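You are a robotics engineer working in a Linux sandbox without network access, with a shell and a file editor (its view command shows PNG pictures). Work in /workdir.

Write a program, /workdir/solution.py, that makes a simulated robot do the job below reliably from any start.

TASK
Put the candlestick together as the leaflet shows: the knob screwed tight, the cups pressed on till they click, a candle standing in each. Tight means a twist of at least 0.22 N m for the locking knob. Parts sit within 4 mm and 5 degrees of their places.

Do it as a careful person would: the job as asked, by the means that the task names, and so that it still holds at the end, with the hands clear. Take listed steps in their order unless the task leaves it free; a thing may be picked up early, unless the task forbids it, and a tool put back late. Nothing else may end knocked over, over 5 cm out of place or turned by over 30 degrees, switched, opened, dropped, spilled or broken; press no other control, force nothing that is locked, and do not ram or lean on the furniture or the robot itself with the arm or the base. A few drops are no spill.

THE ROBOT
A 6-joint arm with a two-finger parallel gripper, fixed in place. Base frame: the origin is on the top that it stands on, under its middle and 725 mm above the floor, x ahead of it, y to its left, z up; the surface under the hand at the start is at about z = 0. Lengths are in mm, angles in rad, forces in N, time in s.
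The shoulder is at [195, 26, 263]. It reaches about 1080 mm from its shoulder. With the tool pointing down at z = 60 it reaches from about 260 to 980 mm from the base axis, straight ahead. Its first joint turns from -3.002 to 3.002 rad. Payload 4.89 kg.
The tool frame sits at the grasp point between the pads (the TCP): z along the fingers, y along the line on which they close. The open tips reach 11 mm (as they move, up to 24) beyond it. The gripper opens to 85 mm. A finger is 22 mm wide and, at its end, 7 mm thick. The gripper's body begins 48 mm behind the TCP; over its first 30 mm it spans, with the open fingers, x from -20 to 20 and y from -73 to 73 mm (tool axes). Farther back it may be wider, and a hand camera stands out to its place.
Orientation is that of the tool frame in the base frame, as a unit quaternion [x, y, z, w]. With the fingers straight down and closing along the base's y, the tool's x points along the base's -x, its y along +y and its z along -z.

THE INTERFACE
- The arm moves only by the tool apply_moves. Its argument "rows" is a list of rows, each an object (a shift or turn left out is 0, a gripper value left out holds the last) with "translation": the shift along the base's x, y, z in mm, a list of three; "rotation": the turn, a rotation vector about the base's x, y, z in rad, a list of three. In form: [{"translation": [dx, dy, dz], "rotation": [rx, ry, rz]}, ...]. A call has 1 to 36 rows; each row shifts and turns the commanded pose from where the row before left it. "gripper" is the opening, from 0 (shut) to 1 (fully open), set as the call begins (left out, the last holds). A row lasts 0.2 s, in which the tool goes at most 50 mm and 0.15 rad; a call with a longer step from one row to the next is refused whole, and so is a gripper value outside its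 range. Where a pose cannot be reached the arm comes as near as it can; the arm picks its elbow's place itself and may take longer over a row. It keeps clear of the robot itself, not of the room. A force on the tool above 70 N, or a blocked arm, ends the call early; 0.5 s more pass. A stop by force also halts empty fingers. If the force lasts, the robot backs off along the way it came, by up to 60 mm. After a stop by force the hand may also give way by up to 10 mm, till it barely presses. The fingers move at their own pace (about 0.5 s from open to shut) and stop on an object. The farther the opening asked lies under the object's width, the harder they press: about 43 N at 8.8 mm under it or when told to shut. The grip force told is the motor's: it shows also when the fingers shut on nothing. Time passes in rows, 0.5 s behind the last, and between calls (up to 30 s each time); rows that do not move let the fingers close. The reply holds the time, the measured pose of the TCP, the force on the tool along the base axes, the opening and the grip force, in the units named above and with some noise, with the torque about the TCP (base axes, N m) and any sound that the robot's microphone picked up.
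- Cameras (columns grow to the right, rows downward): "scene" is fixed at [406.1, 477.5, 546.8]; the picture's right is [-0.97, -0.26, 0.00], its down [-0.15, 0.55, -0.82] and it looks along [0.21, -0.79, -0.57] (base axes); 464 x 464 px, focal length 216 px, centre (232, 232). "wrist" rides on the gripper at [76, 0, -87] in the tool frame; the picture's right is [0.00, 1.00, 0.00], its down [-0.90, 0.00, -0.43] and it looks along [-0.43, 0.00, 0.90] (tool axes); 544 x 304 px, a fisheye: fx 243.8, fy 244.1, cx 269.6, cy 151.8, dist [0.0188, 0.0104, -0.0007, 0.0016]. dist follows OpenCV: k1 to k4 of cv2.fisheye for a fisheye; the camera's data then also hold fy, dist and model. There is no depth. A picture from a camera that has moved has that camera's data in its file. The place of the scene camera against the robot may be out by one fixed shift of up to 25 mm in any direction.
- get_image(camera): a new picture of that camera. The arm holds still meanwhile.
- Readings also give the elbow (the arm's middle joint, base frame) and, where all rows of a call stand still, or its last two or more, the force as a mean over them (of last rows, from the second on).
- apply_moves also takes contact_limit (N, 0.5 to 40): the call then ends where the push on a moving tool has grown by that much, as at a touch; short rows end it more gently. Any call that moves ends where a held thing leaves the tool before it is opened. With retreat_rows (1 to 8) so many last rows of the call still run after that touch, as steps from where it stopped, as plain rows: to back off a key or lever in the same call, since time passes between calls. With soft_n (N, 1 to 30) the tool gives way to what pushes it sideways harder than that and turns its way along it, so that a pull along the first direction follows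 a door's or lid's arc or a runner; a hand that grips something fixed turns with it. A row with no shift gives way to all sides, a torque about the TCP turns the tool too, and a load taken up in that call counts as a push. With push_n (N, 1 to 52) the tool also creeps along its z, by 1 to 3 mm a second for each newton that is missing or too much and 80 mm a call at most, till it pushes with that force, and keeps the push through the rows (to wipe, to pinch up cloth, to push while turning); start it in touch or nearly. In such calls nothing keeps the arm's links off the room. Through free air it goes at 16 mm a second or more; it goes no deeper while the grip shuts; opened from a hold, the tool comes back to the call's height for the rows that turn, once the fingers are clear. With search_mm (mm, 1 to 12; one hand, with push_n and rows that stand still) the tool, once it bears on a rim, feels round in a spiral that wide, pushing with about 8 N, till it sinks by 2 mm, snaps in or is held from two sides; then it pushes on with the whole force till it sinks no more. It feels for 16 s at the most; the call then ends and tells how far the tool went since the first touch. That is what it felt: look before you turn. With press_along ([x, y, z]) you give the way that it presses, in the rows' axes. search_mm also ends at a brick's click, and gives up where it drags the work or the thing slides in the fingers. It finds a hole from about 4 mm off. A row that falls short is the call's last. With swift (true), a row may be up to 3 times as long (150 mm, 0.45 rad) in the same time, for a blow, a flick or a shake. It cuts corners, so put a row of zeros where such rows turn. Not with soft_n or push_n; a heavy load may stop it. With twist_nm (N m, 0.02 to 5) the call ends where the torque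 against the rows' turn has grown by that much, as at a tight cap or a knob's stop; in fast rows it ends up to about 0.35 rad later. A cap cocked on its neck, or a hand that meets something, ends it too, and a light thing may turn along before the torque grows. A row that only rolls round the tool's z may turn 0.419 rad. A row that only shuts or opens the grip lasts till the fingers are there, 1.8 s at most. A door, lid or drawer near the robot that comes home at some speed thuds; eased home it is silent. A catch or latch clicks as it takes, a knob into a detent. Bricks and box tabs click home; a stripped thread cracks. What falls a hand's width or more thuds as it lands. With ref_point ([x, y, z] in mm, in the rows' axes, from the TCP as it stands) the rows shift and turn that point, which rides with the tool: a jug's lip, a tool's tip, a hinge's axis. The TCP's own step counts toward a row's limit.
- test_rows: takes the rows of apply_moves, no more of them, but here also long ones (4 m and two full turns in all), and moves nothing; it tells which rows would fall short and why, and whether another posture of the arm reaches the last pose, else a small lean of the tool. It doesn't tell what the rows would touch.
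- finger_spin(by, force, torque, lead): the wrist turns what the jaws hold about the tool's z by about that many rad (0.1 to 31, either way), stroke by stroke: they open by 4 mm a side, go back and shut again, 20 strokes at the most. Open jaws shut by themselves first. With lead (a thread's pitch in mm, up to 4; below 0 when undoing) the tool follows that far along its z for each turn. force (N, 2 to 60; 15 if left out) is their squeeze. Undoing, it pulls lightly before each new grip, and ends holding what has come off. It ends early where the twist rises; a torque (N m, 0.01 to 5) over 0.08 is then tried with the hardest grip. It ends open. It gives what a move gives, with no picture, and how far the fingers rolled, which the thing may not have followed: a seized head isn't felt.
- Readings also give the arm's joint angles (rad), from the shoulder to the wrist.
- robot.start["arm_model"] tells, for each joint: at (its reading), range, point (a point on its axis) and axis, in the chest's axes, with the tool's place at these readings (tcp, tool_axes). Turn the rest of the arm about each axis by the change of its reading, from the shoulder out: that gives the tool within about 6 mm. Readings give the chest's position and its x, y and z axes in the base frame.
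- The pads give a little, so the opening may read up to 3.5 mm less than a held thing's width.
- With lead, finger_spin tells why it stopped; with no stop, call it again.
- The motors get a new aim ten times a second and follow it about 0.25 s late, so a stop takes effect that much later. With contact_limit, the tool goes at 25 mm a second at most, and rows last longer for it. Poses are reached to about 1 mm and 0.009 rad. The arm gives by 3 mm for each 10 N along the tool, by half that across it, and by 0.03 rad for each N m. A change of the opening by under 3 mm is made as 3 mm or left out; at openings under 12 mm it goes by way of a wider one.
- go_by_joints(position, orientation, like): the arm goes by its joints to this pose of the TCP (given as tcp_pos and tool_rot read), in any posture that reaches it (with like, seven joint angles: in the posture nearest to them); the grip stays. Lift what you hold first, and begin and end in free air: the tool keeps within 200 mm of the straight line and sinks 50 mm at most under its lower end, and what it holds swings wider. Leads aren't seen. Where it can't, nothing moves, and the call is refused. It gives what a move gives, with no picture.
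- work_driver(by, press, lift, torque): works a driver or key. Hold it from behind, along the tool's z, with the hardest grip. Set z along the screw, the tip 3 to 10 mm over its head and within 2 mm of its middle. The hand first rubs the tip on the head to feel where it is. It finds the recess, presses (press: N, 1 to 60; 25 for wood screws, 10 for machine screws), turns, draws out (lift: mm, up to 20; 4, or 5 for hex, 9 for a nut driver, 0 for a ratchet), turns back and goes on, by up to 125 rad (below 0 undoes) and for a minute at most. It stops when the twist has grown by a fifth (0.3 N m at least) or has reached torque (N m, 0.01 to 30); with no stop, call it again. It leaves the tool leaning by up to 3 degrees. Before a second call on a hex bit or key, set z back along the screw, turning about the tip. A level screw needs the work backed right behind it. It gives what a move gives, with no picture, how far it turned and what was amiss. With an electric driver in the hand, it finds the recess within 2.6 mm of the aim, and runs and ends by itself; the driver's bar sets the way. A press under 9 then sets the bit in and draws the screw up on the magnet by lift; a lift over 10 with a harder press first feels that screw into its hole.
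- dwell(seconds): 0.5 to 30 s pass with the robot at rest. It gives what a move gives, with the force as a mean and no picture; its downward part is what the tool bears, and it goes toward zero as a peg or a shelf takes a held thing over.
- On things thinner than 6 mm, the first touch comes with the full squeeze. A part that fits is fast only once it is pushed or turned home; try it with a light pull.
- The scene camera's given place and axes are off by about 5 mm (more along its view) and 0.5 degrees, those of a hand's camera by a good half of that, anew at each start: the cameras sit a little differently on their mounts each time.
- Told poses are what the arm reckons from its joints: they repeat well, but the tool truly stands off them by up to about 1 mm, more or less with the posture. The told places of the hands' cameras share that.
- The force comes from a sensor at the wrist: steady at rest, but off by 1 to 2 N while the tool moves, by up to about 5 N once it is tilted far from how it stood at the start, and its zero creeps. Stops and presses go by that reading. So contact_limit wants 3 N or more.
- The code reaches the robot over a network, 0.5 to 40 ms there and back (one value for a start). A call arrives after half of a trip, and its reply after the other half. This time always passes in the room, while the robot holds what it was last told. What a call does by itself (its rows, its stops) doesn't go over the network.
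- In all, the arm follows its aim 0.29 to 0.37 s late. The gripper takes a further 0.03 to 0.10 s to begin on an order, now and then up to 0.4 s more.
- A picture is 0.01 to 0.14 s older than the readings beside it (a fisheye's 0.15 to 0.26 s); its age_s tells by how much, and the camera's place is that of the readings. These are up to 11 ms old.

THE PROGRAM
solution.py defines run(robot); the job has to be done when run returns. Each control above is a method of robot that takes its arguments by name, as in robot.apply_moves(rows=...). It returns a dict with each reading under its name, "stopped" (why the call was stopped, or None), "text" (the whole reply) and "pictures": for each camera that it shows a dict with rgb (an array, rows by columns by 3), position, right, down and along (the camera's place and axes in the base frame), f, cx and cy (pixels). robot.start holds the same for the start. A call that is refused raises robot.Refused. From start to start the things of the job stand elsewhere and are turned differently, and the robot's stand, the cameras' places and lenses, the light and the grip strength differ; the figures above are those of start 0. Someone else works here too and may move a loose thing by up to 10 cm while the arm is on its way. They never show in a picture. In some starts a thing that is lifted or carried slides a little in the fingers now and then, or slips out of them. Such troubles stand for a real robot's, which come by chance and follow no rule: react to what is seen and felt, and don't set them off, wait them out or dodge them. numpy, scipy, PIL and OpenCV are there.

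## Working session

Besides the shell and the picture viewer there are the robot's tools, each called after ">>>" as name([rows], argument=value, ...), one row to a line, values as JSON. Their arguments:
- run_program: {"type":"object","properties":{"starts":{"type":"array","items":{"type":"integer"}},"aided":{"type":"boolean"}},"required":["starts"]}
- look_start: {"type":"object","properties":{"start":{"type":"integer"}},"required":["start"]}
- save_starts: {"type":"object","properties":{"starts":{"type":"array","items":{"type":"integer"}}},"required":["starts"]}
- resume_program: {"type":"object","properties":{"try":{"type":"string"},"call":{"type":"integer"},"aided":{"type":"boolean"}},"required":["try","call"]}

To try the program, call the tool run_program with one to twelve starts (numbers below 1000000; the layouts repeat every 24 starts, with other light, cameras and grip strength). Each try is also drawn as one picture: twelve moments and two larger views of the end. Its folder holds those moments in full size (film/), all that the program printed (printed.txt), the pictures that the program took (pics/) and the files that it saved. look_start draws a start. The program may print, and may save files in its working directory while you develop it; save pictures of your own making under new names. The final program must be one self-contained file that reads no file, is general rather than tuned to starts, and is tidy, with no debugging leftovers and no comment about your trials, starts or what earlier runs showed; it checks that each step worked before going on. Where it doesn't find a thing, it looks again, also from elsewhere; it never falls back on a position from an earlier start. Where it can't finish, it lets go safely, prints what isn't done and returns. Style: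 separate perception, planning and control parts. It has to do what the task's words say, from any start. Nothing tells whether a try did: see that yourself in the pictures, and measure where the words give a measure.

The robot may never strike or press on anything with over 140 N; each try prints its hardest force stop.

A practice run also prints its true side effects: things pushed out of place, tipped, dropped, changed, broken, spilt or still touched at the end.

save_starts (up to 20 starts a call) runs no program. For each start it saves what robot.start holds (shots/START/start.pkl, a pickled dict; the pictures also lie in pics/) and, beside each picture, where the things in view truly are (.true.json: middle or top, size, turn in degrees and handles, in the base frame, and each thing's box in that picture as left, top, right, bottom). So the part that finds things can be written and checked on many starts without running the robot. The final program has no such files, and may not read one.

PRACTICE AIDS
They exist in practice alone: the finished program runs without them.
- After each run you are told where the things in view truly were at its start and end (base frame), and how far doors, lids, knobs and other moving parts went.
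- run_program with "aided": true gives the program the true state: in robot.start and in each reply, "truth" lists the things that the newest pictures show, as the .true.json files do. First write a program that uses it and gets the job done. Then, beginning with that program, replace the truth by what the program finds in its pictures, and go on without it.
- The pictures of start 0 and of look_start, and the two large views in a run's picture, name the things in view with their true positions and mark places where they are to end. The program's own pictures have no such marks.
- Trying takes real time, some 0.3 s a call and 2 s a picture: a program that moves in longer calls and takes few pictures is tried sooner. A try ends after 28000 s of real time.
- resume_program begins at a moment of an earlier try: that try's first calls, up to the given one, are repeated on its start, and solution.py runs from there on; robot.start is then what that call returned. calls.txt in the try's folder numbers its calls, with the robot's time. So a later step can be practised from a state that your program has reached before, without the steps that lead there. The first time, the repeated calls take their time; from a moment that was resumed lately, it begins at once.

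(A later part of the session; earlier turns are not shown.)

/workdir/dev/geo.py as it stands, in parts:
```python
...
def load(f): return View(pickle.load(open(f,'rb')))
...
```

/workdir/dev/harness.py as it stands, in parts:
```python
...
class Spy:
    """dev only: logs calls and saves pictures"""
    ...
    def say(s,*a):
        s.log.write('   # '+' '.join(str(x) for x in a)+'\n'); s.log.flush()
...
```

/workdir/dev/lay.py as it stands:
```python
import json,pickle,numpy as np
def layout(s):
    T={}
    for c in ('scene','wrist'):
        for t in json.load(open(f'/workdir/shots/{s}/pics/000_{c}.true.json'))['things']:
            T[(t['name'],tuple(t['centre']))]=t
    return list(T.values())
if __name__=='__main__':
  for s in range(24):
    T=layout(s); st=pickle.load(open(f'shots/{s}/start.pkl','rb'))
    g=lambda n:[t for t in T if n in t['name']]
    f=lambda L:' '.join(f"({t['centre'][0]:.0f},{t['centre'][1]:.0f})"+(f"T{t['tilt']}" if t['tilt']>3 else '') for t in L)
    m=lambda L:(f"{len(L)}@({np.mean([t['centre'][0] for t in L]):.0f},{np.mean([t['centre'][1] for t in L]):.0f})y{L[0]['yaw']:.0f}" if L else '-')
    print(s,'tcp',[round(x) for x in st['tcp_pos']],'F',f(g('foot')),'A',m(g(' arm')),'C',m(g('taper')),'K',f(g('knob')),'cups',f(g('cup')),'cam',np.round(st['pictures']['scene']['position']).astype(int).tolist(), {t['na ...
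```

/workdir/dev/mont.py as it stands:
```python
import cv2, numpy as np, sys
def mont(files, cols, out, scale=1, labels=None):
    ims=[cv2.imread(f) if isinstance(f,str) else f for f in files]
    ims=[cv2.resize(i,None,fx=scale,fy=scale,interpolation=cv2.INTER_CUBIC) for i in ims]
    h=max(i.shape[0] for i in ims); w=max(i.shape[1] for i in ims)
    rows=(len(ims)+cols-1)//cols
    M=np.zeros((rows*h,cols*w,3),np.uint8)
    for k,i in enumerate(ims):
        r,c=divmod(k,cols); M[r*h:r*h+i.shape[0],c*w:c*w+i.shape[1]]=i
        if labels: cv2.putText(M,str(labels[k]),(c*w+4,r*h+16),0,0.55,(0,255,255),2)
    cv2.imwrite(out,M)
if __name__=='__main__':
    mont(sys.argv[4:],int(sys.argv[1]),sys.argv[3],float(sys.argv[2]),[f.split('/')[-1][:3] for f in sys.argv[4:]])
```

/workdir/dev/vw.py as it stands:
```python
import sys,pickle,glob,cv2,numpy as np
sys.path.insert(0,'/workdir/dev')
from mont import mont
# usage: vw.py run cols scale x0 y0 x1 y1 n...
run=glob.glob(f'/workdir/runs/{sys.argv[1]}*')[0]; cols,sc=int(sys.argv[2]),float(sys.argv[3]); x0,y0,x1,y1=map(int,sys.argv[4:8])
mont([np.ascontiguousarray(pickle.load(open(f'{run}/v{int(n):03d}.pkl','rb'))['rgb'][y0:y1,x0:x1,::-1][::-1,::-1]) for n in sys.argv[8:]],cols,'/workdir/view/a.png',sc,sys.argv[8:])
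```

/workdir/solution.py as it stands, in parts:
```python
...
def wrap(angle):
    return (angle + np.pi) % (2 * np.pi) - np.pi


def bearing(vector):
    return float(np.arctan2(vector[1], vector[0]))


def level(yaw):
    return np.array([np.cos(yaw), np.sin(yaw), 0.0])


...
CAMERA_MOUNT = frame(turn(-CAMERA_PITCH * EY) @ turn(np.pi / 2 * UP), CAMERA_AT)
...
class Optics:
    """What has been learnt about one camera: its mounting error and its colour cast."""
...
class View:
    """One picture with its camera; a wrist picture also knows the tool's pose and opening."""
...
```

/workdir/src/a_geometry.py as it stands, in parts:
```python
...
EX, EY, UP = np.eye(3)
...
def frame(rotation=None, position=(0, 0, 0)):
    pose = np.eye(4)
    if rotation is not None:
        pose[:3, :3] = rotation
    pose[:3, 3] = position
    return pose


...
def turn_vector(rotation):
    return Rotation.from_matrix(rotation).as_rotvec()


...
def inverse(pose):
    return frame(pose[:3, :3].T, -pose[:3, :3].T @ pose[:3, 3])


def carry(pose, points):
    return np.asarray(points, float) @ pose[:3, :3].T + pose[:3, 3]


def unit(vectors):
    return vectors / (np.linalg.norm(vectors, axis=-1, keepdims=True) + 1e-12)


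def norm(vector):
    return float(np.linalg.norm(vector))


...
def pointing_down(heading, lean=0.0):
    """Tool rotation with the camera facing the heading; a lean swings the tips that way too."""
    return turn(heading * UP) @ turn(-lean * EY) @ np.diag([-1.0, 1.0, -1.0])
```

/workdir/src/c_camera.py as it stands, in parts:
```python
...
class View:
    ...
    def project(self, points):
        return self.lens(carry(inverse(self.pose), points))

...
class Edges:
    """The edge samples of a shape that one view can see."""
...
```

View /workdir/view/a.png

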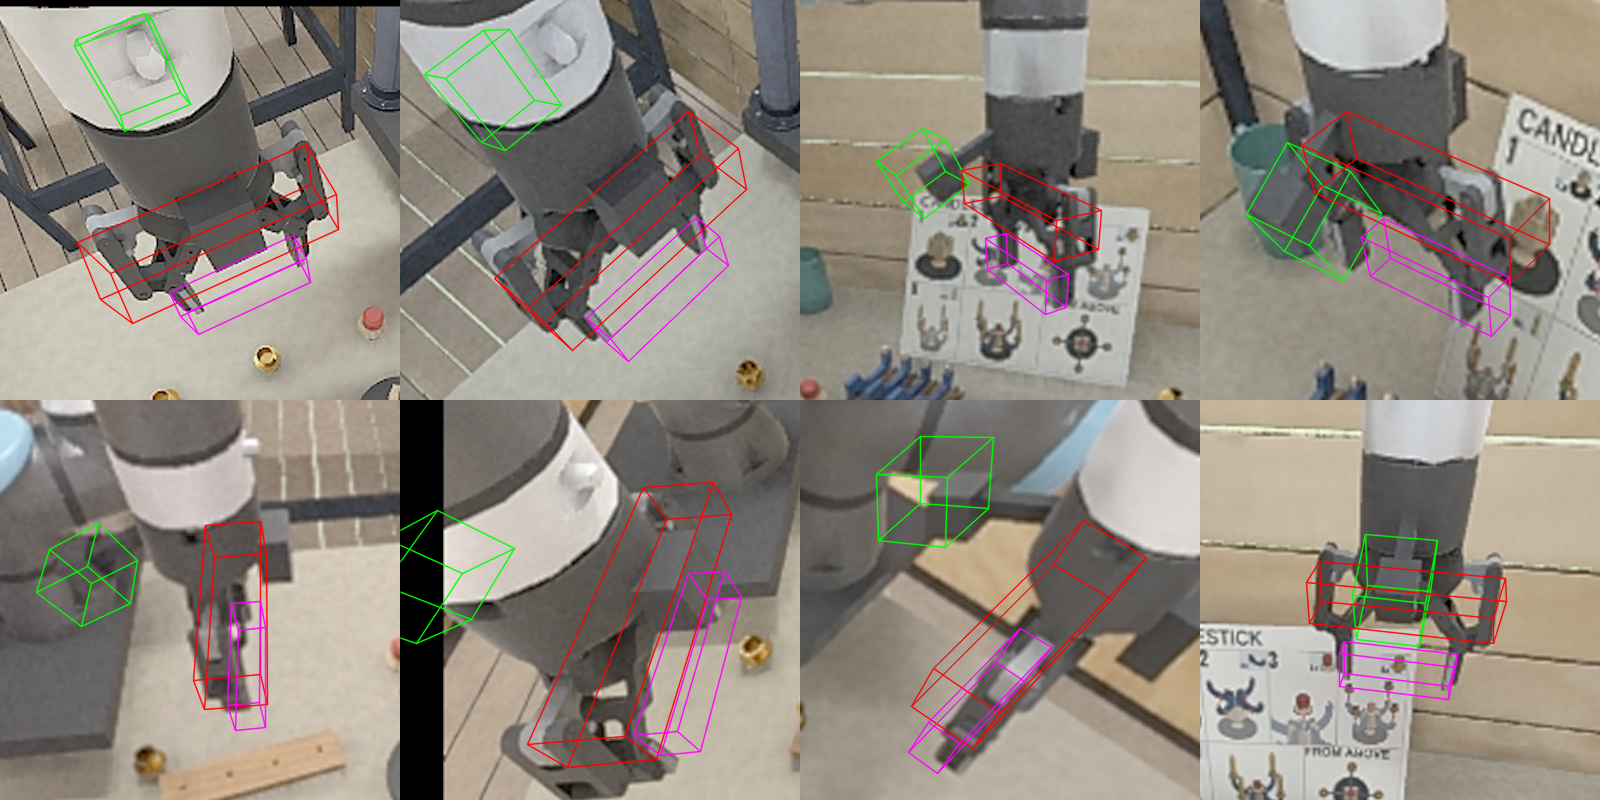

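```bash
cd /workdir; grep -n -A12 -B14 "w=3[78]\." runs/010_start9/log.txt | head -60 | cut -c1-260; cat runs/010_start9/calls.txt | tail -5 | cut -c1-200
```

```text
100-[77] t=248.6 apply_moves 5 {'push_n': 24} p=[633.6, -41.3, 141.3] F=[-1.9, 4.3, 23.4] M=[0.02, 0.18, -0.02] w=26.9 g=29.6 stopped=None mean force: [-2.03, 3.12, 21.59] | heard: snap
101-[78] t=249.7 apply_moves 2 {} p=[633.6, -41.3, 141.3] F=[-1.9, 4.1, 23.1] M=[0.01, 0.18, -0.03] w=26.9 g=29.9 stopped=None mean force: [-1.92, 4.17, 23.35]
102-[79] picture wrist
103-   # [{'name': 'candlestick foot', 'centre': [525.0, -45.0, 58.0], 'size': [144.0, 144.0, 115.0], 'yaw': -178.0, 'tilt': 0, 'foot_top_z': [0.0, 115.0]}] [{'name': 'candle cup', 'centre': [634.0, -41.0, 120.0], 'size': [40.0, 40.0, 35.0], 'yaw': -61.0, 'til
104-[80] picture wrist
105-   # end [  0.49  -0.53 -12.5 ]
106-[81] t=251.8 apply_moves 2 {'gripper': 0.5294117647058824} p=[633.4, -41.2, 141.5] F=[0.4, 0.5, 0.5] M=[-0.07, 0.05, 0.01] w=44.8 g=0.0 stopped=None mean force: [0.45, 0.52, 0.85]
107-[82] t=253.2 apply_moves 4 {} p=[632.7, -41.0, 181.4] F=[0.2, -0.2, -0.4] M=[0.03, 0.03, -0.01] w=44.8 g=0.1 stopped=None mean force: [0.03, 0.0, 0.23]
108-[83] picture wrist
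109-   # cup on 0.8252427184466019 [  0.27  -0.35 -11.13] [{'name': 'candle cup', 'centre': [634.0, -41.0, 120.0], 'size': [40.0, 40.0, 35.0], 'yaw': -61.0, 'tilt': 0, 'foot_top_z': [103.0, 138.0]}]
110-[84] t=257.9 apply_moves 20 {'gripper': 0.5294117647058824} p=[195.0, -440.9, 69.2] F=[0.9, 0.2, 0.3] M=[-0.03, 0.13, 0.02] w=44.8 g=0.1 stopped=None mean force: [1.04, -0.6, -0.06]
111-[85] picture wrist
112-   # cup 0.9029126213592233 [ 195.69 -439.98    0.  ]
113-[86] t=259.0 apply_moves 2 {} p=[194.1, -440.3, 29.9] F=[0.6, 0.0, 0.5] M=[0.0, 0.08, 0.0] w=44.8 g=0.1 stopped=None 
114:[87] t=260.2 apply_moves 2 {'gripper': 0.16470588235294117} p=[194.1, -440.4, 30.3] F=[0.8, 0.2, 1.4] M=[-0.09, 0.09, 0.0] w=38.7 g=29.6 stopped=None mean force: [0.83, 0.18, 1.24]
115-[88] picture wrist
116-   # cup 0.38961038961038963 [-0.59 -1.09  0.01 -0.    0.    0.  ] [-1.27  0.96 30.06]
117:[89] t=265.1 apply_moves 21 {} p=[518.9, 64.7, 175.7] F=[0.4, -0.3, 0.1] M=[0.06, 0.06, 0.03] w=38.1 g=29.7 stopped=None mean force: [0.68, -0.21, 0.02]
118-[90] picture wrist
119-   # cup 0.3472222222222222 [-1.43 -1.12  0.26  0.16 -0.31 -0.  ]
120-   # arm 0.8092105263157895 [-2.12  0.06  0.03  0.06  0.33 -0.37] [520.7   63.74 113.35]
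121:[91] t=266.0 apply_moves 1 {} p=[519.8, 63.5, 147.3] F=[0.9, 0.7, 0.0] M=[-0.09, 0.11, 0.01] w=38.1 g=29.9 stopped=None 
122:[92] t=267.4 apply_moves 6 {'contact_limit': 4} p=[520.0, 63.6, 142.8] F=[1.1, -0.3, 2.4] M=[-0.02, 0.13, 0.01] w=38.1 g=29.6 stopped=stopped in row 4: the force on the tool changed by as much as was asked; the commanded pose now lies on the row's line, as
123:[93] t=270.9 apply_moves 2 {'push_n': 22, 'search_mm': 2} p=[521.2, 62.5, 134.4] F=[1.2, -0.4, 3.4] M=[-0.06, 0.13, -0.02] w=37.8 g=30.0 stopped=stopped in row 2: it sank and bears again, or is held from two sides; the commanded pose is now the measured on
124:[94] t=272.0 apply_moves 2 {} p=[521.3, 62.5, 134.6] F=[1.2, -0.5, 3.9] M=[-0.05, 0.1, -0.01] w=37.8 g=29.6 stopped=None mean force: [1.09, -0.5, 3.6]
125-[95] picture wrist
126-   # end [ 1.06 -0.52 -9.15]
127-[96] t=273.0 apply_moves 2 {'gripper': 0.5294117647058824} p=[521.6, 62.5, 133.5] F=[1.1, -0.6, 0.5] M=[0.09, 0.13, 0.0] w=45.1 g=0.0 stopped=None mean force: [1.11, -0.44, 0.9]
128-[97] t=274.5 apply_moves 4 {} p=[521.6, 62.4, 183.3] F=[0.5, -0.1, -0.4] M=[0.01, 0.05, -0.01] w=45.1 g=0.1 stopped=None mean force: [0.32, 0.3, 0.25]
129-[98] picture wrist
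130-   # cup on 0.8155339805825242 [ -0.34   1.21 -11.02] [{'name': 'candle cup', 'centre': [634.0, -41.0, 120.0], 'size': [40.0, 40.0, 35.0], 'yaw': -61.0, 'tilt': 0, 'foot_top_z': [103.0, 138.0]}, {'name': 'candle cup', 'centre': [520.0, 64.0, 121.0], 'size'
131-[99] t=282.4 apply_moves 36 {'gripper': 0.5294117647058824} p=[415.6, -345.9, 174.6] F=[0.7, 0.1, 0.3] M=[-0.01, 0.09, 0.03] w=45.1 g=0.1 stopped=None 
132-[100] t=283.6 apply_moves 3 {'gripper': 0.5294117647058824} p=[415.9, -345.2, 140.3] F=[0.7, -0.1, 0.5] M=[0.01, 0.09, 0.01] w=45.1 g=0.0 stopped=None mean force: [0.78, -0.5, 0.01]
133-[101] picture wrist
134-   # candle 1.0 [ 415.89 -347.19    6.  ]
135-[102] t=284.9 apply_moves 3 {} p=[414.1, -345.8, 71.4] F=[1.2, -0.4, 0.0] M=[0.04, 0.17, 0.01] w=45.1 g=0.1 stopped=None 
136-[103] t=286.4 apply_moves 2 {'gripper': 0.09411764705882353} p=[414.2, -345.8, 71.6] F=[1.6, -0.6, 0.4] M=[0.06, 0.18, 0.02] w=19.8 g=29.4 stopped=None mean force: [1.44, -0.49, 0.3]
186 318.2 s apply_moves
187 318.2 s get_image
188 320.3 s apply_moves
189 321.8 s apply_moves
190 321.8 s get_image
```

```bash
cd /workdir; cat > src/e_kin.py <<'E'
# ======================================================================================
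# Planning: the arm's reach and its ways through the air
# ======================================================================================

SHOULDER = np.array([60.0, 0.0, 263.0])
UPPER_ARM, FOREARM, WRIST_LINK, TOOL_LENGTH = 425.0, 392.0, 100.0, 242.0
WRIST_SIDE, WRIST_WIDTH = 134.0, 127.0      # tool and forearm lie in two planes beside the first axis
ROLL_LIMIT = 3.0
TOOL_DOWN = np.diag([-1.0, 1.0, -1.0])


class Posture:
    """How the arm stands for each of the given tool poses."""

    def __init__(self, poses):
        axis = poses[..., :3, 2]
        self.wrist = poses[..., :3, 3] - TOOL_LENGTH * axis
        self.swing = self.swing_for(self.wrist)
        ahead = np.stack([np.cos(self.swing), np.sin(self.swing), 0 * self.swing], axis=-1)
        left = np.cross(UP, ahead)
        link = unit(np.cross(axis, left))
        self.pitch = np.arctan2(-link[..., 2], (link * ahead).sum(-1))
        self.bank = np.arcsin(np.clip((axis * left).sum(-1), -1, 1))
        self.roll = np.arctan2(-(poses[..., :3, 1] * link).sum(-1) * -1, -(poses[..., :3, 0] * link).sum(-1))
        middle = self.wrist - WRIST_LINK * link
        self.housings = np.stack([self.wrist, middle, middle - WRIST_WIDTH * left], axis=-2)
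        self.span = np.hypot(((middle - SHOULDER) * ahead).sum(-1), middle[..., 2] - SHOULDER[2])
        self.radius = np.linalg.norm((self.wrist - SHOULDER)[..., :2], axis=-1)
        self.reachable = ((self.span < UPPER_ARM + FOREARM - 6) & (self.span > 135) & (self.radius > WRIST_SIDE + 40)
                          & (np.abs(self.roll) < ROLL_LIMIT) & (np.abs(self.bank) < 1.15))

    @staticmethod
    def swing_for(wrist):
        offset = wrist - SHOULDER
        radius = np.maximum(np.hypot(offset[..., 0], offset[..., 1]), WRIST_SIDE)
        return np.arctan2(offset[..., 1], offset[..., 0]) - np.arcsin(WRIST_SIDE / radius)


def glide(start, goal, step=48.0):
    """Tool poses, a row apart, on a line that bends round the robot and turns the wrist evenly."""
    ends = Posture(np.array([start, goal]))
    share = np.linspace(0, 1, 200)[:, None]
    wrist = (1 - share) * ends.wrist[0] + share * ends.wrist[1]
    outward = (wrist - SHOULDER) * [1, 1, 0]
    lack = min(*ends.radius, 340.0) - np.linalg.norm(outward, axis=1, keepdims=True)
    wrist += unit(outward) * np.maximum(lack, 0)
    angles = np.c_[ends.pitch, ends.bank, -ends.roll]
    rotations = (Rotation.from_rotvec(Posture.swing_for(wrist)[:, None] * UP)
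                 * Rotation.from_euler('YXZ', (1 - share) * angles[0] + share * angles[1]))
    axes = rotations.as_matrix() @ TOOL_DOWN
    places = wrist + TOOL_LENGTH * axes[:, :, 2]
    effort = np.r_[0, np.cumsum(np.maximum(np.linalg.norm(np.diff(places, axis=0), axis=1) / step,
                                           (rotations[1:] * rotations[:-1].inv()).magnitude() / 0.14))]
    marks = np.linspace(0, effort[-1], int(effort[-1] * 1.06) + 2)[1:-1]
    return [frame(axes[k], places[k]) for k in np.searchsorted(effort, marks)] + [goal]


E
cat > dev/t3.py <<'E'
import sys,pickle,time
exec(''.join(open(f'/workdir/src/{n}.py').read() for n in ('a_geometry','b_shapes','c_camera','e_kin')))
np.set_printoptions(precision=3,suppress=True,linewidth=200)
for s in (0,9,21):
    st=pickle.load(open(f'shots/{s}/start.pkl','rb'))
    T=frame(Rotation.from_quat(st['tool_rot']).as_matrix(),st['tcp_pos']); p=Posture(T)
    print(st['joint angles'],p.swing,p.pitch,p.bank,p.roll,p.span,p.reachable)
G=frame(pointing_down(2.0,0.5),(300,300,100)); T=frame(pointing_down(-1,-.3),(100,-300,100))
P=np.array([T]+glide(T,G)); p=Posture(P)
print(np.c_[P[:,:3,3],p.swing,p.pitch,p.bank,p.roll,p.radius])
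print([ (round(norm(b[:3,3]-a[:3,3])),round(norm(turn_vector(b[:3,:3]@a[:3,:3].T)),3)) for a,b in zip(P,P[1:])])
E
python dev/t3.py
```

```text
[-1.379, 0.016, 0.0, 1.888, 1.904, 1.571, -1.379] -1.3783284160251368 -0.0019630697578150082 -0.0003825632591965233 -1.3783287915244442 479.5380784675713 True
[-0.14, 0.084, 0.0, 1.813, 1.897, 1.571, -0.141] -0.1390858404492485 -0.0 0.0 -0.14108583978258227 504.6480932822581 True
[-1.974, 0.215, 0.0, 1.751, 1.963, 1.573, -1.969] -1.9750537503581462 0.003682263910716325 -0.0015622921810078832 -1.9690508919681557 524.2002250200837 True
[[ 100.    -300.     100.      -1.728    0.227   -0.198   -0.705  368.664]
 [ 125.443 -270.299   96.334   -1.693    0.22    -0.15    -0.785  340.   ]
 [ 151.524 -267.174   93.836   -1.629    0.214   -0.112   -0.847  340.   ]
 [ 180.387 -260.577   91.678   -1.554    0.208   -0.074   -0.909  340.   ]
 [ 206.111 -251.719   90.168   -1.483    0.204   -0.043   -0.96   340.   ]
 [ 233.567 -238.844   88.888   -1.402    0.199   -0.012   -1.011  340.   ]
 [ 259.069 -223.267   87.945   -1.321    0.195    0.015   -1.057  340.   ]
 [ 285.004 -203.133   87.186   -1.23     0.191    0.043   -1.102  340.   ]
 [ 307.363 -181.383   86.671   -1.144    0.187    0.067   -1.142  340.   ]
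 [ 328.6   -155.627   86.298   -1.051    0.184    0.091   -1.181  340.   ]
 [ 345.234 -130.464   86.09    -0.967    0.181    0.111   -1.215  340.   ]
 [ 362.008  -97.925   85.977   -0.866    0.177    0.135   -1.255  340.   ]
 [ 373.562  -67.882   85.993   -0.777    0.174    0.156   -1.289  340.   ]
 [ 382.143  -36.549   86.112   -0.689    0.171    0.176   -1.323  340.   ]
 [ 387.601   -4.675   86.333   -0.601    0.168    0.197   -1.357  340.   ]
 [ 390.109   32.218   86.721   -0.502    0.164    0.221   -1.397  340.   ]
 [ 388.842   67.831   87.248   -0.408    0.161    0.245   -1.436  340.   ]
 [ 384.409  101.414   87.914   -0.32     0.157    0.269   -1.476  340.   ]
 [ 377.508  132.511   88.717   -0.239    0.153    0.293   -1.516  340.   ]
 [ 367.466  164.772   89.804   -0.155    0.149    0.321   -1.561  340.   ]
 [ 355.963  193.571   91.068   -0.08     0.145    0.348   -1.606  340.   ]
 [ 342.121  222.131   92.7     -0.005    0.141    0.379   -1.657  340.   ]
 [ 326.415  249.667   94.774    0.067    0.135    0.413   -1.714  340.   ]
 [ 309.419  275.67    97.365    0.135    0.13     0.451   -1.776  340.   ]
 [ 300.     300.     100.       0.198    0.125    0.486   -1.833  347.761]]
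[(39, 0.119), (26, 0.126), (30, 0.137), (27, 0.122), (30, 0.131), (30, 0.126), (33, 0.134), (31, 0.125), (33, 0.131), (30, 0.117), (37, 0.14), (32, 0.121), (32, 0.121), (32, 0.12), (37, 0.137), (36, 0.132), (34, 0.126), (32, 0.12), (34, 0.128), (31, 0.12), (32, 0.125), (32, 0.129), (31, 0.131), (26, 0.12)]
```

```bash
cd /workdir; sed -i 's/np.arctan2(-(poses\[..., :3, 1\] \* link).sum(-1) \* -1, /np.arctan2((poses[..., :3, 1] * link).sum(-1), /' src/e_kin.py
cat > src/f_hand.py <<'E'
# ======================================================================================
# Control: the hand
# ======================================================================================

STILL = {'translation': [0.0, 0.0, 0.0]}
FULL_OPENING = 85.0


def rows_through(poses, step=49.5):
    """Rows that lead from the first pose through the others in straight lines."""
    rows = []
    for start, goal in zip(poses, poses[1:]):
        shift = goal[:3, 3] - start[:3, 3]
        vector = turn_vector(goal[:3, :3] @ start[:3, :3].T)
        count = int(max(1, np.ceil(norm(shift) / step), np.ceil(norm(vector) / 0.148)))
        rows += [{'translation': (shift / count).tolist(), 'rotation': (vector / count).tolist()}] * count
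    return rows


class Hand:
    """The robot's hand: moves to absolute poses, grips, feels and takes pictures."""

    def __init__(self, robot):
        self.robot = robot
        self.reading = robot.start
        self.optics = Optics()
        self.settled = False

    @property
    def pose(self):
        return frame(Rotation.from_quat(self.reading['tool_rot']).as_matrix(), self.reading['tcp_pos'])

    @property
    def width(self):
        return float(self.reading['grip_width'])

    @property
    def force(self):
        return np.array(self.reading['force'], float)

    def call(self, name, **arguments):
        self.reading = getattr(self.robot, name)(**arguments)
        self.settled = False
        return self.reading

    def move(self, *goals, step=49.5, settle=0, opening=None, **options):
        """Go through the poses in straight lines; False if the move was cut short."""
        rows = rows_through([self.pose, *goals], step) + [STILL] * settle
        if opening is not None:
            options['gripper'] = float(np.clip(opening / FULL_OPENING, 0, 1))
        for first in range(0, len(rows), 36):
            self.call('apply_moves', rows=rows[first:first + 36], **options)
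            if self.reading['stopped']:
                return False
        self.settled = settle >= 2
        return not goals or norm(self.pose[:3, 3] - goals[-1][:3, 3]) < 15

    def grip(self, opening):
        self.move(settle=2, opening=opening)
        return self.width

    def look(self):
        if not self.settled:
            self.move(settle=2)
        return View(self.robot.get_image(camera='wrist')['pictures']['wrist'], self.optics, self.width)


E
cat > dev/x4.py <<'E'
def viewpoint(target,heading,lean,dist):
    R=pointing_down(heading,lean); cam=frame(R)@CAMERA_MOUNT
    return frame(R,np.array(target)-dist*cam[:3,2]-cam[:3,3])
def over(hand,goal,z=190):
    a=hand.pose; a[2,3]=max(z,a[2,3]); b=goal.copy(); b[2,3]=max(z,goal[2,3])
    return [a]+glide(a,b)+[goal]
def run(robot):
    r=Spy(robot); hand=Hand(r); say=r.say
    seen={}
    def note():
        for t in r.truth:
            for k in list(seen):
                if k[0]==t['name'] and norm(np.array(k[1])-t['centre'])<8: del seen[k]
            seen[(t['name'],tuple(t['centre']))]=t
    def get(n): return [t for t in seen.values() if t['name']==n]
    def go(goal,z=190,**k):
        if not Posture(goal).reachable: say('unreachable',goal[:3,3]); return False
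        path=over(hand,goal,z); rows=rows_through([hand.pose]+path)
        t=r.test_rows(rows=rows_through([hand.pose]+path[::2]+[goal],400)[:36]) if False else None
        ok=hand.move(*path,settle=2,**k); say('miss',hand.pose[:3,3]-goal[:3,3]); hand.look(); note(); return ok
    note(); p=hand.pose[:3,3]; q=float(Posture(hand.pose).swing)
    for h in (0.75,-0.75): go(frame(pointing_down(q+h,-0.15),(p[0],p[1],400)),opening=14)
    r.get_image(camera='scene'); note()
    foot=np.array(get('candlestick foot')[0]['centre']); A=np.mean([t['centre'] for t in get('candlestick arm')],0); C=np.mean([t['centre'] for t in get('taper candle')],0)
    h=bearing(C-A)+np.pi/2
    for c in (C,A,foot):
        q=bearing(c-SHOULDER)-0.3
        hh=h if abs(wrap(h-q))<2.2 else h+np.pi
        c=c+(unit((p-c)*[1,1,0])*80); c=SHOULDER*[1,1,0]+unit((c-SHOULDER)*[1,1,0])*np.clip(norm((c-SHOULDER)[:2]),330,700)
        go(viewpoint(np.r_[c[:2],0],hh,-0.3,420),330)
    foot=np.array(get('candlestick foot')[0]['centre']); q=bearing(foot-SHOULDER)-0.3
    for hh,l in ((q-1.6,-0.3),(q,0.35),(q+1.6,0.0)): go(viewpoint(np.r_[foot[:2],90],hh,l,170),170)
    for t in get('locking knob')+sorted(get('candle cup'),key=lambda t:bearing(np.array(t['centre'])-SHOULDER)):
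        c=np.array(t['centre'],float); q=bearing(c-SHOULDER); rad=norm((c-SHOULDER)[:2])
        if rad<260: goal=frame(pointing_down(q,-0.45),np.r_[c[:2],150]+level(q)*max(55,190-rad))
        elif rad>820: goal=frame(pointing_down(q,0.3),np.r_[c[:2],130]-level(q)*30)
        else: goal=frame(pointing_down(q-0.3),np.r_[c[:2],150])
        go(goal,170,opening=45)
        if t['tilt']>5:
            for hh in (q-1.8,q+1.3): go(viewpoint(c,hh,0.05,230),170)
    _pk.dump(list(seen.values()),open('truth.pkl','wb'))
E
cat > dev/mk.sh <<'E'
#!/bin/bash
cd /workdir; cat src/[a-z]_*.py dev/harness.py "$@" > solution.py
E
dev/mk.sh dev/x4.py; python -c "import solution"
```

```text
(no output)
```

>>> run_program(starts=[1,10,4], aided=true)

```text
start 1: the program ran to its end; ended at 54 s after 31 calls; force stops 0; side effects: none; picture: runs/011_start1/film.png
truly, at the start (base frame, mm): candlestick foot middle [267.0, -587.0, 57.0], turned -55.0 degrees; candlestick arm middle [240.0, -853.0, 40.0], turned 176.0 degrees; taper candle middle [176.0, -379.0, 54.0], turned 116.0 degrees; candlestick arm middle [243.0, -811.0, 40.0], turned 176.0 degrees; taper candle middle [153.0, -334.0, 54.0], turned 116.0 degrees; candlestick arm middle [246.0, -769.0, 40.0], turned 176.0 degrees; taper candle middle [131.0, -290.0, 54.0], turned 116.0 degrees; candlestick arm middle [249.0, -727.0, 40.0], turned 176.0 degrees; taper candle middle [109.0, -245.0, 54.0], turned 116.0 degrees; candle cup middle [321.0, -244.0, 18.0], turned -94.0 degrees; candle cup middle [167.0, -142.0, 18.0], turned -66.0 degrees; candle cup middle [378.0, -231.0, 18.0], turned 168.0 degrees; candle cup middle [390.0, -301.0, 18.0], turned -81.0 degrees; locking knob middle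 [108.0, -953.0, 20.0], turned 153.0 degrees; cup holder middle [274.0, -332.0, 12.0], turned 99.0 degrees; candle holder middle [142.0, -312.0, 14.0], turned 116.0 degrees
truly, at the end (base frame, mm): candlestick foot middle [267.0, -587.0, 57.0], turned -55.0 degrees; candlestick arm middle [240.0, -853.0, 40.0], turned 176.0 degrees; taper candle middle [176.0, -379.0, 54.0], turned 116.0 degrees; candlestick arm middle [243.0, -811.0, 40.0], turned 176.0 degrees; taper candle middle [153.0, -334.0, 54.0], turned 116.0 degrees; candlestick arm middle [246.0, -769.0, 40.0], turned 176.0 degrees; taper candle middle [131.0, -290.0, 54.0], turned 116.0 degrees; candlestick arm middle [249.0, -727.0, 40.0], turned 176.0 degrees; taper candle middle [109.0, -245.0, 54.0], turned 116.0 degrees; candle cup middle [321.0, -244.0, 18.0], turned -94.0 degrees; candle cup middle [167.0, -142.0, 18.0], turned -66.0 degrees; candle cup middle [378.0, -231.0, 18.0], turned 168.0 degrees; candle cup middle [390.0, -301.0, 18.0], turned -81.0 degrees; locking knob middle [108.0, -953.0, 20.0], turned 153.0 degrees; cup holder middle [274.0, -332.0, 12.0], turned 99.0 degrees; candle holder middle [142.0, -312.0, 14.0], turned 116.0 degrees

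start 10: the program ran to its end; ended at 69 s after 33 calls; force stops 0; side effects: none; picture: runs/011_start10/film.png
truly, at the start (base frame, mm): candlestick foot middle [310.0, -170.0, 57.0], turned -165.0 degrees; candlestick arm middle [348.0, 214.0, 40.0], turned 33.0 degrees; taper candle middle [675.0, -129.0, 54.0], turned -48.0 degrees; candlestick arm middle [371.0, 178.0, 40.0], turned 33.0 degrees; taper candle middle [709.0, -166.0, 54.0], turned -48.0 degrees; candlestick arm middle [394.0, 143.0, 40.0], turned 33.0 degrees; taper candle middle [742.0, -204.0, 54.0], turned -48.0 degrees; candlestick arm middle [416.0, 108.0, 40.0], turned 33.0 degrees; taper candle middle [776.0, -241.0, 54.0], turned -48.0 degrees; candle cup middle [719.0, -358.0, 19.0], turned 95.0 degrees; candle cup middle [624.0, -211.0, 17.0], turned -53.0 degrees; candle cup middle [557.0, -163.0, 18.0], turned 18.0 degrees; candle cup middle [751.0, -83.0, 18.0], turned -1.0 degrees; locking knob middle [253.0, 245.0, 20.0], turned -78.0 degrees; cup holder middle [624.0, -272.0, 12.0], turned -40.0 degrees; candle holder middle [725.0, -185.0, 14.0], turned -48.0 degrees
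truly, at the end (base frame, mm): candlestick foot middle [310.0, -170.0, 57.0], turned -165.0 degrees; candlestick arm middle [348.0, 214.0, 40.0], turned 33.0 degrees; taper candle middle [675.0, -129.0, 54.0], turned -48.0 degrees; candlestick arm middle [371.0, 178.0, 40.0], turned 33.0 degrees; taper candle middle [709.0, -166.0, 54.0], turned -48.0 degrees; candlestick arm middle [394.0, 143.0, 40.0], turned 33.0 degrees; taper candle middle [742.0, -204.0, 54.0], turned -48.0 degrees; candlestick arm middle [416.0, 108.0, 40.0], turned 33.0 degrees; taper candle middle [776.0, -241.0, 54.0], turned -48.0 degrees; candle cup middle [719.0, -358.0, 19.0], turned 95.0 degrees; candle cup middle [624.0, -211.0, 17.0], turned -53.0 degrees; candle cup middle [557.0, -163.0, 18.0], turned 18.0 degrees; candle cup middle [751.0, -83.0, 18.0], turned -1.0 degrees; locking knob middle [253.0, 245.0, 20.0], turned -78.0 degrees; candle holder middle [725.0, -185.0, 14.0], turned -48.0 degrees; cup holder middle [624.0, -272.0, 12.0], turned -40.0 degrees

start 4: the program ran to its end; ended at 55 s after 31 calls; force stops 0; side effects: none; picture: runs/011_start4/film.png
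truly, at the start (base frame, mm): candlestick foot middle [290.0, -300.0, 57.0], turned -165.0 degrees; candlestick arm middle [374.0, -16.0, 40.0], turned -18.0 degrees; taper candle middle [353.0, -458.0, 54.0], turned -90.0 degrees; candlestick arm middle [361.0, -55.0, 40.0], turned -18.0 degrees; taper candle middle [353.0, -508.0, 54.0], turned -90.0 degrees; candlestick arm middle [348.0, -95.0, 40.0], turned -18.0 degrees; taper candle middle [353.0, -558.0, 54.0], turned -90.0 degrees; candlestick arm middle [335.0, -135.0, 40.0], turned -18.0 degrees; taper candle middle [353.0, -608.0, 54.0], turned -90.0 degrees; candle cup middle [305.0, -480.0, 20.0], turned -90.0 degrees; candle cup middle [426.0, -664.0, 18.0], turned 67.0 degrees; candle cup middle [87.0, -360.0, 18.0], turned -96.0 degrees; candle cup middle [197.0, -726.0, 18.0], turned 78.0 degrees; locking knob middle [129.0, -449.0, 20.0], turned 153.0 degrees; arm holder middle [354.0, -75.0, 11.0], turned -108.0 degrees; leaflet middle [567.0, -375.0, 133.0], turned -90.0 degrees
truly, at the end (base frame, mm): candlestick foot middle [290.0, -300.0, 57.0], turned -165.0 degrees; candlestick arm middle [374.0, -16.0, 40.0], turned -18.0 degrees; taper candle middle [353.0, -458.0, 54.0], turned -90.0 degrees; candlestick arm middle [361.0, -55.0, 40.0], turned -18.0 degrees; taper candle middle [353.0, -508.0, 54.0], turned -90.0 degrees; candlestick arm middle [348.0, -95.0, 40.0], turned -18.0 degrees; taper candle middle [353.0, -558.0, 54.0], turned -90.0 degrees; candlestick arm middle [335.0, -135.0, 40.0], turned -18.0 degrees; taper candle middle [353.0, -608.0, 54.0], turned -90.0 degrees; candle cup middle [305.0, -480.0, 20.0], turned -90.0 degrees; candle cup middle [426.0, -664.0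, 18.0], turned 67.0 degrees; candle cup middle [87.0, -360.0, 18.0], turned -96.0 degrees; candle cup middle [197.0, -726.0, 18.0], turned 78.0 degrees; locking knob middle [129.0, -449.0, 20.0], turned 153.0 degrees; candle holder middle [353.0, -533.0, 14.0], turned -90.0 degrees; cup holder middle [237.0, -592.0, 12.0], turned -88.0 degrees
```

```bash
cd /workdir; ls runs
```

```text
002_start1
004_start16
005_start9
006_start9
007_start9
008_start9
009_start9
010_start9
011_start1
011_start10
011_start4
```

```bash
cd /workdir; cut -c1-200 runs/011_start1/log.txt | grep -v picture | tail -32; python dev/vw.py 011_start1 3 1 0 0 544 304 $(ls runs/011_start1/v*.pkl | sed 's/.*v0*\([0-9]*\).pkl/\1/' | grep -v '^5$')
```

```text
[1] t=2.5 apply_moves 7 {'gripper': 0.16470588235294117} p=[351.2, -270.1, 400.2] F=[-1.1, -0.7, 0.3] M=[0.07, -0.15, -0.03] w=13.7 g=0.0 stopped=None mean force: [-0.96, -0.14, 0.9]
   # miss [-0.2 -0.1  0.2]
[3] t=6.5 apply_moves 16 {'gripper': 0.16470588235294117} p=[350.7, -269.9, 400.1] F=[0.2, -1.0, -0.4] M=[0.16, 0.02, 0.0] w=13.7 g=0.2 stopped=None mean force: [0.08, -1.03, -0.48]
   # miss [-0.7  0.1  0.1]
[6] t=9.8 apply_moves 13 {} p=[234.1, -293.6, 310.3] F=[0.2, 0.7, -0.6] M=[-0.05, 0.0, 0.0] w=13.7 g=0.1 stopped=None mean force: [-0.26, 0.0, -0.77]
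   # miss [ 0.39 -0.14 -0.3 ]
[8] t=13.2 apply_moves 13 {} p=[263.3, -670.5, 311.0] F=[0.0, 0.5, -0.1] M=[-0.03, 0.02, 0.03] w=13.7 g=0.0 stopped=None mean force: [0.04, -0.27, 0.07]
   # miss [0.35 0.46 0.4 ]
[10] t=15.5 apply_moves 8 {} p=[300.7, -507.0, 310.4] F=[0.4, -0.3, -0.4] M=[0.08, 0.04, 0.05] w=13.7 g=0.0 stopped=None mean force: [0.16, -0.35, -0.72]
   # miss [ 0.09 -0.09 -0.2 ]
[12] t=17.8 apply_moves 8 {} p=[243.5, -587.2, 153.7] F=[0.6, 0.7, 0.1] M=[-0.05, 0.07, 0.0] w=13.7 g=0.0 stopped=None mean force: [0.32, 0.11, -0.41]
   # miss [-0.69  0.02  0.48]
[14] t=22.0 apply_moves 17 {} p=[266.7, -566.6, 153.6] F=[-1.1, 1.3, 0.0] M=[-0.13, -0.15, 0.08] w=13.7 g=0.0 stopped=None mean force: [-1.09, 1.12, -0.1]
   # miss [ 0.48  0.32 -0.54]
[16] t=26.1 apply_moves 17 {} p=[270.4, -587.4, 157.2] F=[0.2, 0.1, 0.1] M=[-0.01, 0.03, 0.02] w=13.7 g=0.0 stopped=None mean force: [0.22, -0.06, 0.04]
   # miss [ 0.29 -0.61  0.06]
[18] t=30.2 apply_moves 17 {'gripper': 0.5294117647058824} p=[106.1, -923.3, 130.0] F=[-1.0, 1.2, 0.4] M=[-0.11, -0.13, 0.09] w=45.6 g=0.2 stopped=None mean force: [-0.87, 0.6, -0.09]
   # miss [-0.39 -0.26  0.  ]
[20] t=35.2 apply_moves 21 {'gripper': 0.5294117647058824} p=[199.9, -185.7, 149.8] F=[0.4, -1.7, 1.6] M=[0.08, -0.01, -0.05] w=45.6 g=0.1 stopped=None mean force: [0.27, -1.99, 1.1]
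   # miss [-0.2   0.23 -0.2 ]
[22] t=37.5 apply_moves 8 {'gripper': 0.5294117647058824} p=[321.1, -243.7, 150.7] F=[0.6, -0.1, 0.3] M=[0.03, 0.07, 0.01] w=45.6 g=0.1 stopped=None mean force: [0.6, -0.6, 0.13]
   # miss [0.1 0.3 0.7]
[24] t=41.5 apply_moves 16 {} p=[344.6, -228.4, 137.2] F=[-0.3, 0.4, 0.7] M=[-0.04, -0.05, 0.03] w=45.6 g=0.0 stopped=None mean force: [-0.18, -0.37, 0.15]
   # miss [-0.29 -0.39 -0.81]
[26] t=47.8 apply_moves 28 {} p=[296.3, -259.0, 138.4] F=[-0.3, -0.3, -0.3] M=[0.06, -0.04, 0.02] w=45.6 g=0.0 stopped=None mean force: [-0.18, -0.74, -0.23]
   # miss [-0.16 -0.01  0.39]
[28] t=51.9 apply_moves 17 {'gripper': 0.5294117647058824} p=[390.1, -301.2, 149.7] F=[0.1, 0.1, 1.0] M=[-0.01, 0.01, 0.03] w=45.6 g=0.1 stopped=None mean force: [0.32, -0.33, 0.54]
   # miss [ 0.1 -0.2 -0.3]
[30] t=53.9 apply_moves 6 {'gripper': 0.5294117647058824} p=[378.4, -231.3, 150.2] F=[-0.2, -0.5, 0.6] M=[0.09, -0.05, 0.02] w=45.6 g=0.1 stopped=None mean force: [-0.04, -0.36, 0.7]
   # miss [ 0.4 -0.3  0.2]
```

View /workdir/view/a.png

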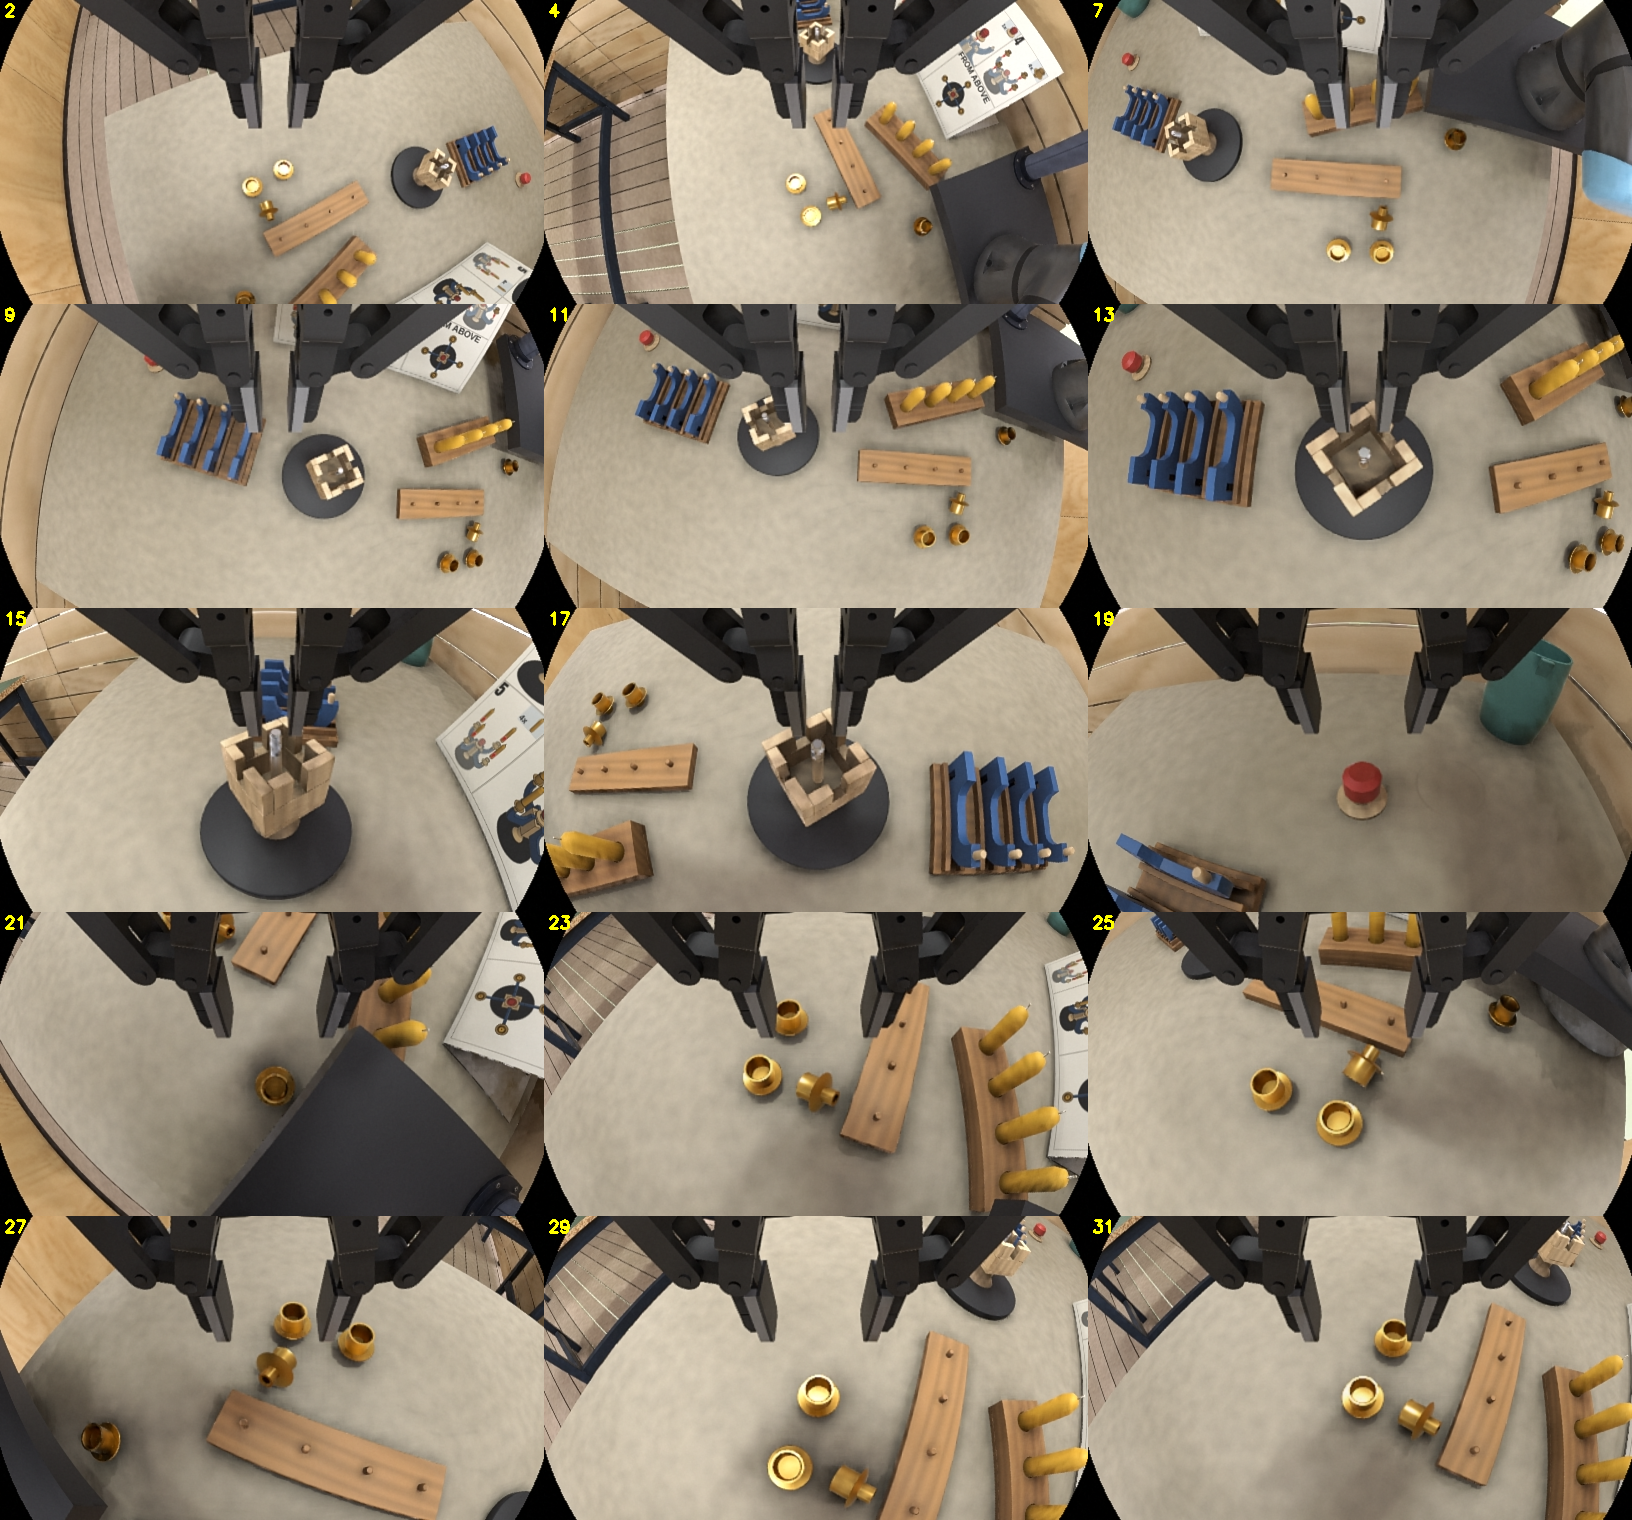

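```bash
cd /workdir; cat > dev/lib.py <<'E'
import sys,pickle,time,glob,json,os
for _f in sorted(glob.glob('/workdir/src/[a-z]_*.py')): exec(compile(open(_f).read(),_f,'exec'))
sys.path.insert(0,'/workdir/dev')
from mont import mont
from lay import layout
np.set_printoptions(precision=2,suppress=True,linewidth=200)
def load(run):
    D=sorted(glob.glob(f'/workdir/runs/{run}'))[-1]; O={'fisheye':Optics(),None:Optics()}; V={}
    st=pickle.load(open(D+'/start.pkl','rb'))
    V['s']=View(st['pictures']['scene'],O[None]); V['w']=View(st['pictures']['wrist'],O['fisheye'],st['grip_width'])
    for f in sorted(glob.glob(D+'/v*.pkl')):
        p=pickle.load(open(f,'rb')); m=p.get('model') if p.get('model')=='fisheye' else None
        V[int(os.path.basename(f)[1:-4])]=View(p,O[m],p['width'] if m else None)
    return V,D
def draw(v,items,others=(),h=60,size=440,c=None):
    c=v.project(carry(items[0][1],items[0][0].middle)) if c is None else c
    x0,y0=int(c[0])-h,int(c[1])-h; sc=size/(2*h)
    im=cv2.warpAffine(v.rgb[...,::-1].copy(),np.array([[sc,0,-x0*sc],[0,sc,-y0*sc]]),(size,size),flags=cv2.INTER_CUBIC)
    for shape,pose in items:
        e=Edges(v,shape,pose,others)
        for u,o in zip((e.pixels-[x0,y0])*sc,e.outline): cv2.circle(im,(int(u[0]*16),int(u[1]*16)),18,(0,255,0) if o else (255,0,255),-1,cv2.LINE_AA,4)
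    return im[::-1,::-1].copy()
def d6(a,b):
    d=inverse(a)@b; return np.r_[d[:3,3],np.degrees(turn_vector(d[:3,:3]))]
E
cat > dev/t4.py <<'E'
from lib import *
from scipy.optimize import least_squares
V,D=load('011_start1')
# corner of stand top: pixels in the flipped montage
def px(n,x,y,col,row): return np.array([543-(x-544*col),303-(y-304*row)])
obs={4:px(4,932,184,1,0),7:px(7,1424,108,2,0),11:px(11,995,395,1,1),21:px(21,357,1026,0,3)}
r=least_squares(lambda p:np.concatenate([V[k].project(p)-u for k,u in obs.items()]),[150,-210,100]); print(r.x,r.fun)
ims=[]
for k in (4,7,21,11,25,'s'):
    v=V[k]; im=cv2.resize(v.rgb[...,::-1].copy(),None,fx=1.4,fy=1.4); im=(255*(im/255.)**0.6).astype(np.uint8)
    x,y,z=r.x
    for zz in (z,z-25):
        P=np.r_[np.linspace([x,y,zz],[x,-y,zz],60),np.linspace([x,y,zz],[x-400,y,zz],60)]
        for u in v.project(P)*1.4: cv2.circle(im,(int(u[0]),int(u[1])),1,(0,255,0) if zz==z else (0,0,255),-1)
    ims.append(im[:430])
mont(ims,2,'/workdir/view/a.png')
E
cd dev; python t4.py
```

```text
[ 145.85 -219.51   85.88] [-0.    3.15  1.3   4.06 -1.64 -9.87 -0.97 -1.46]
```

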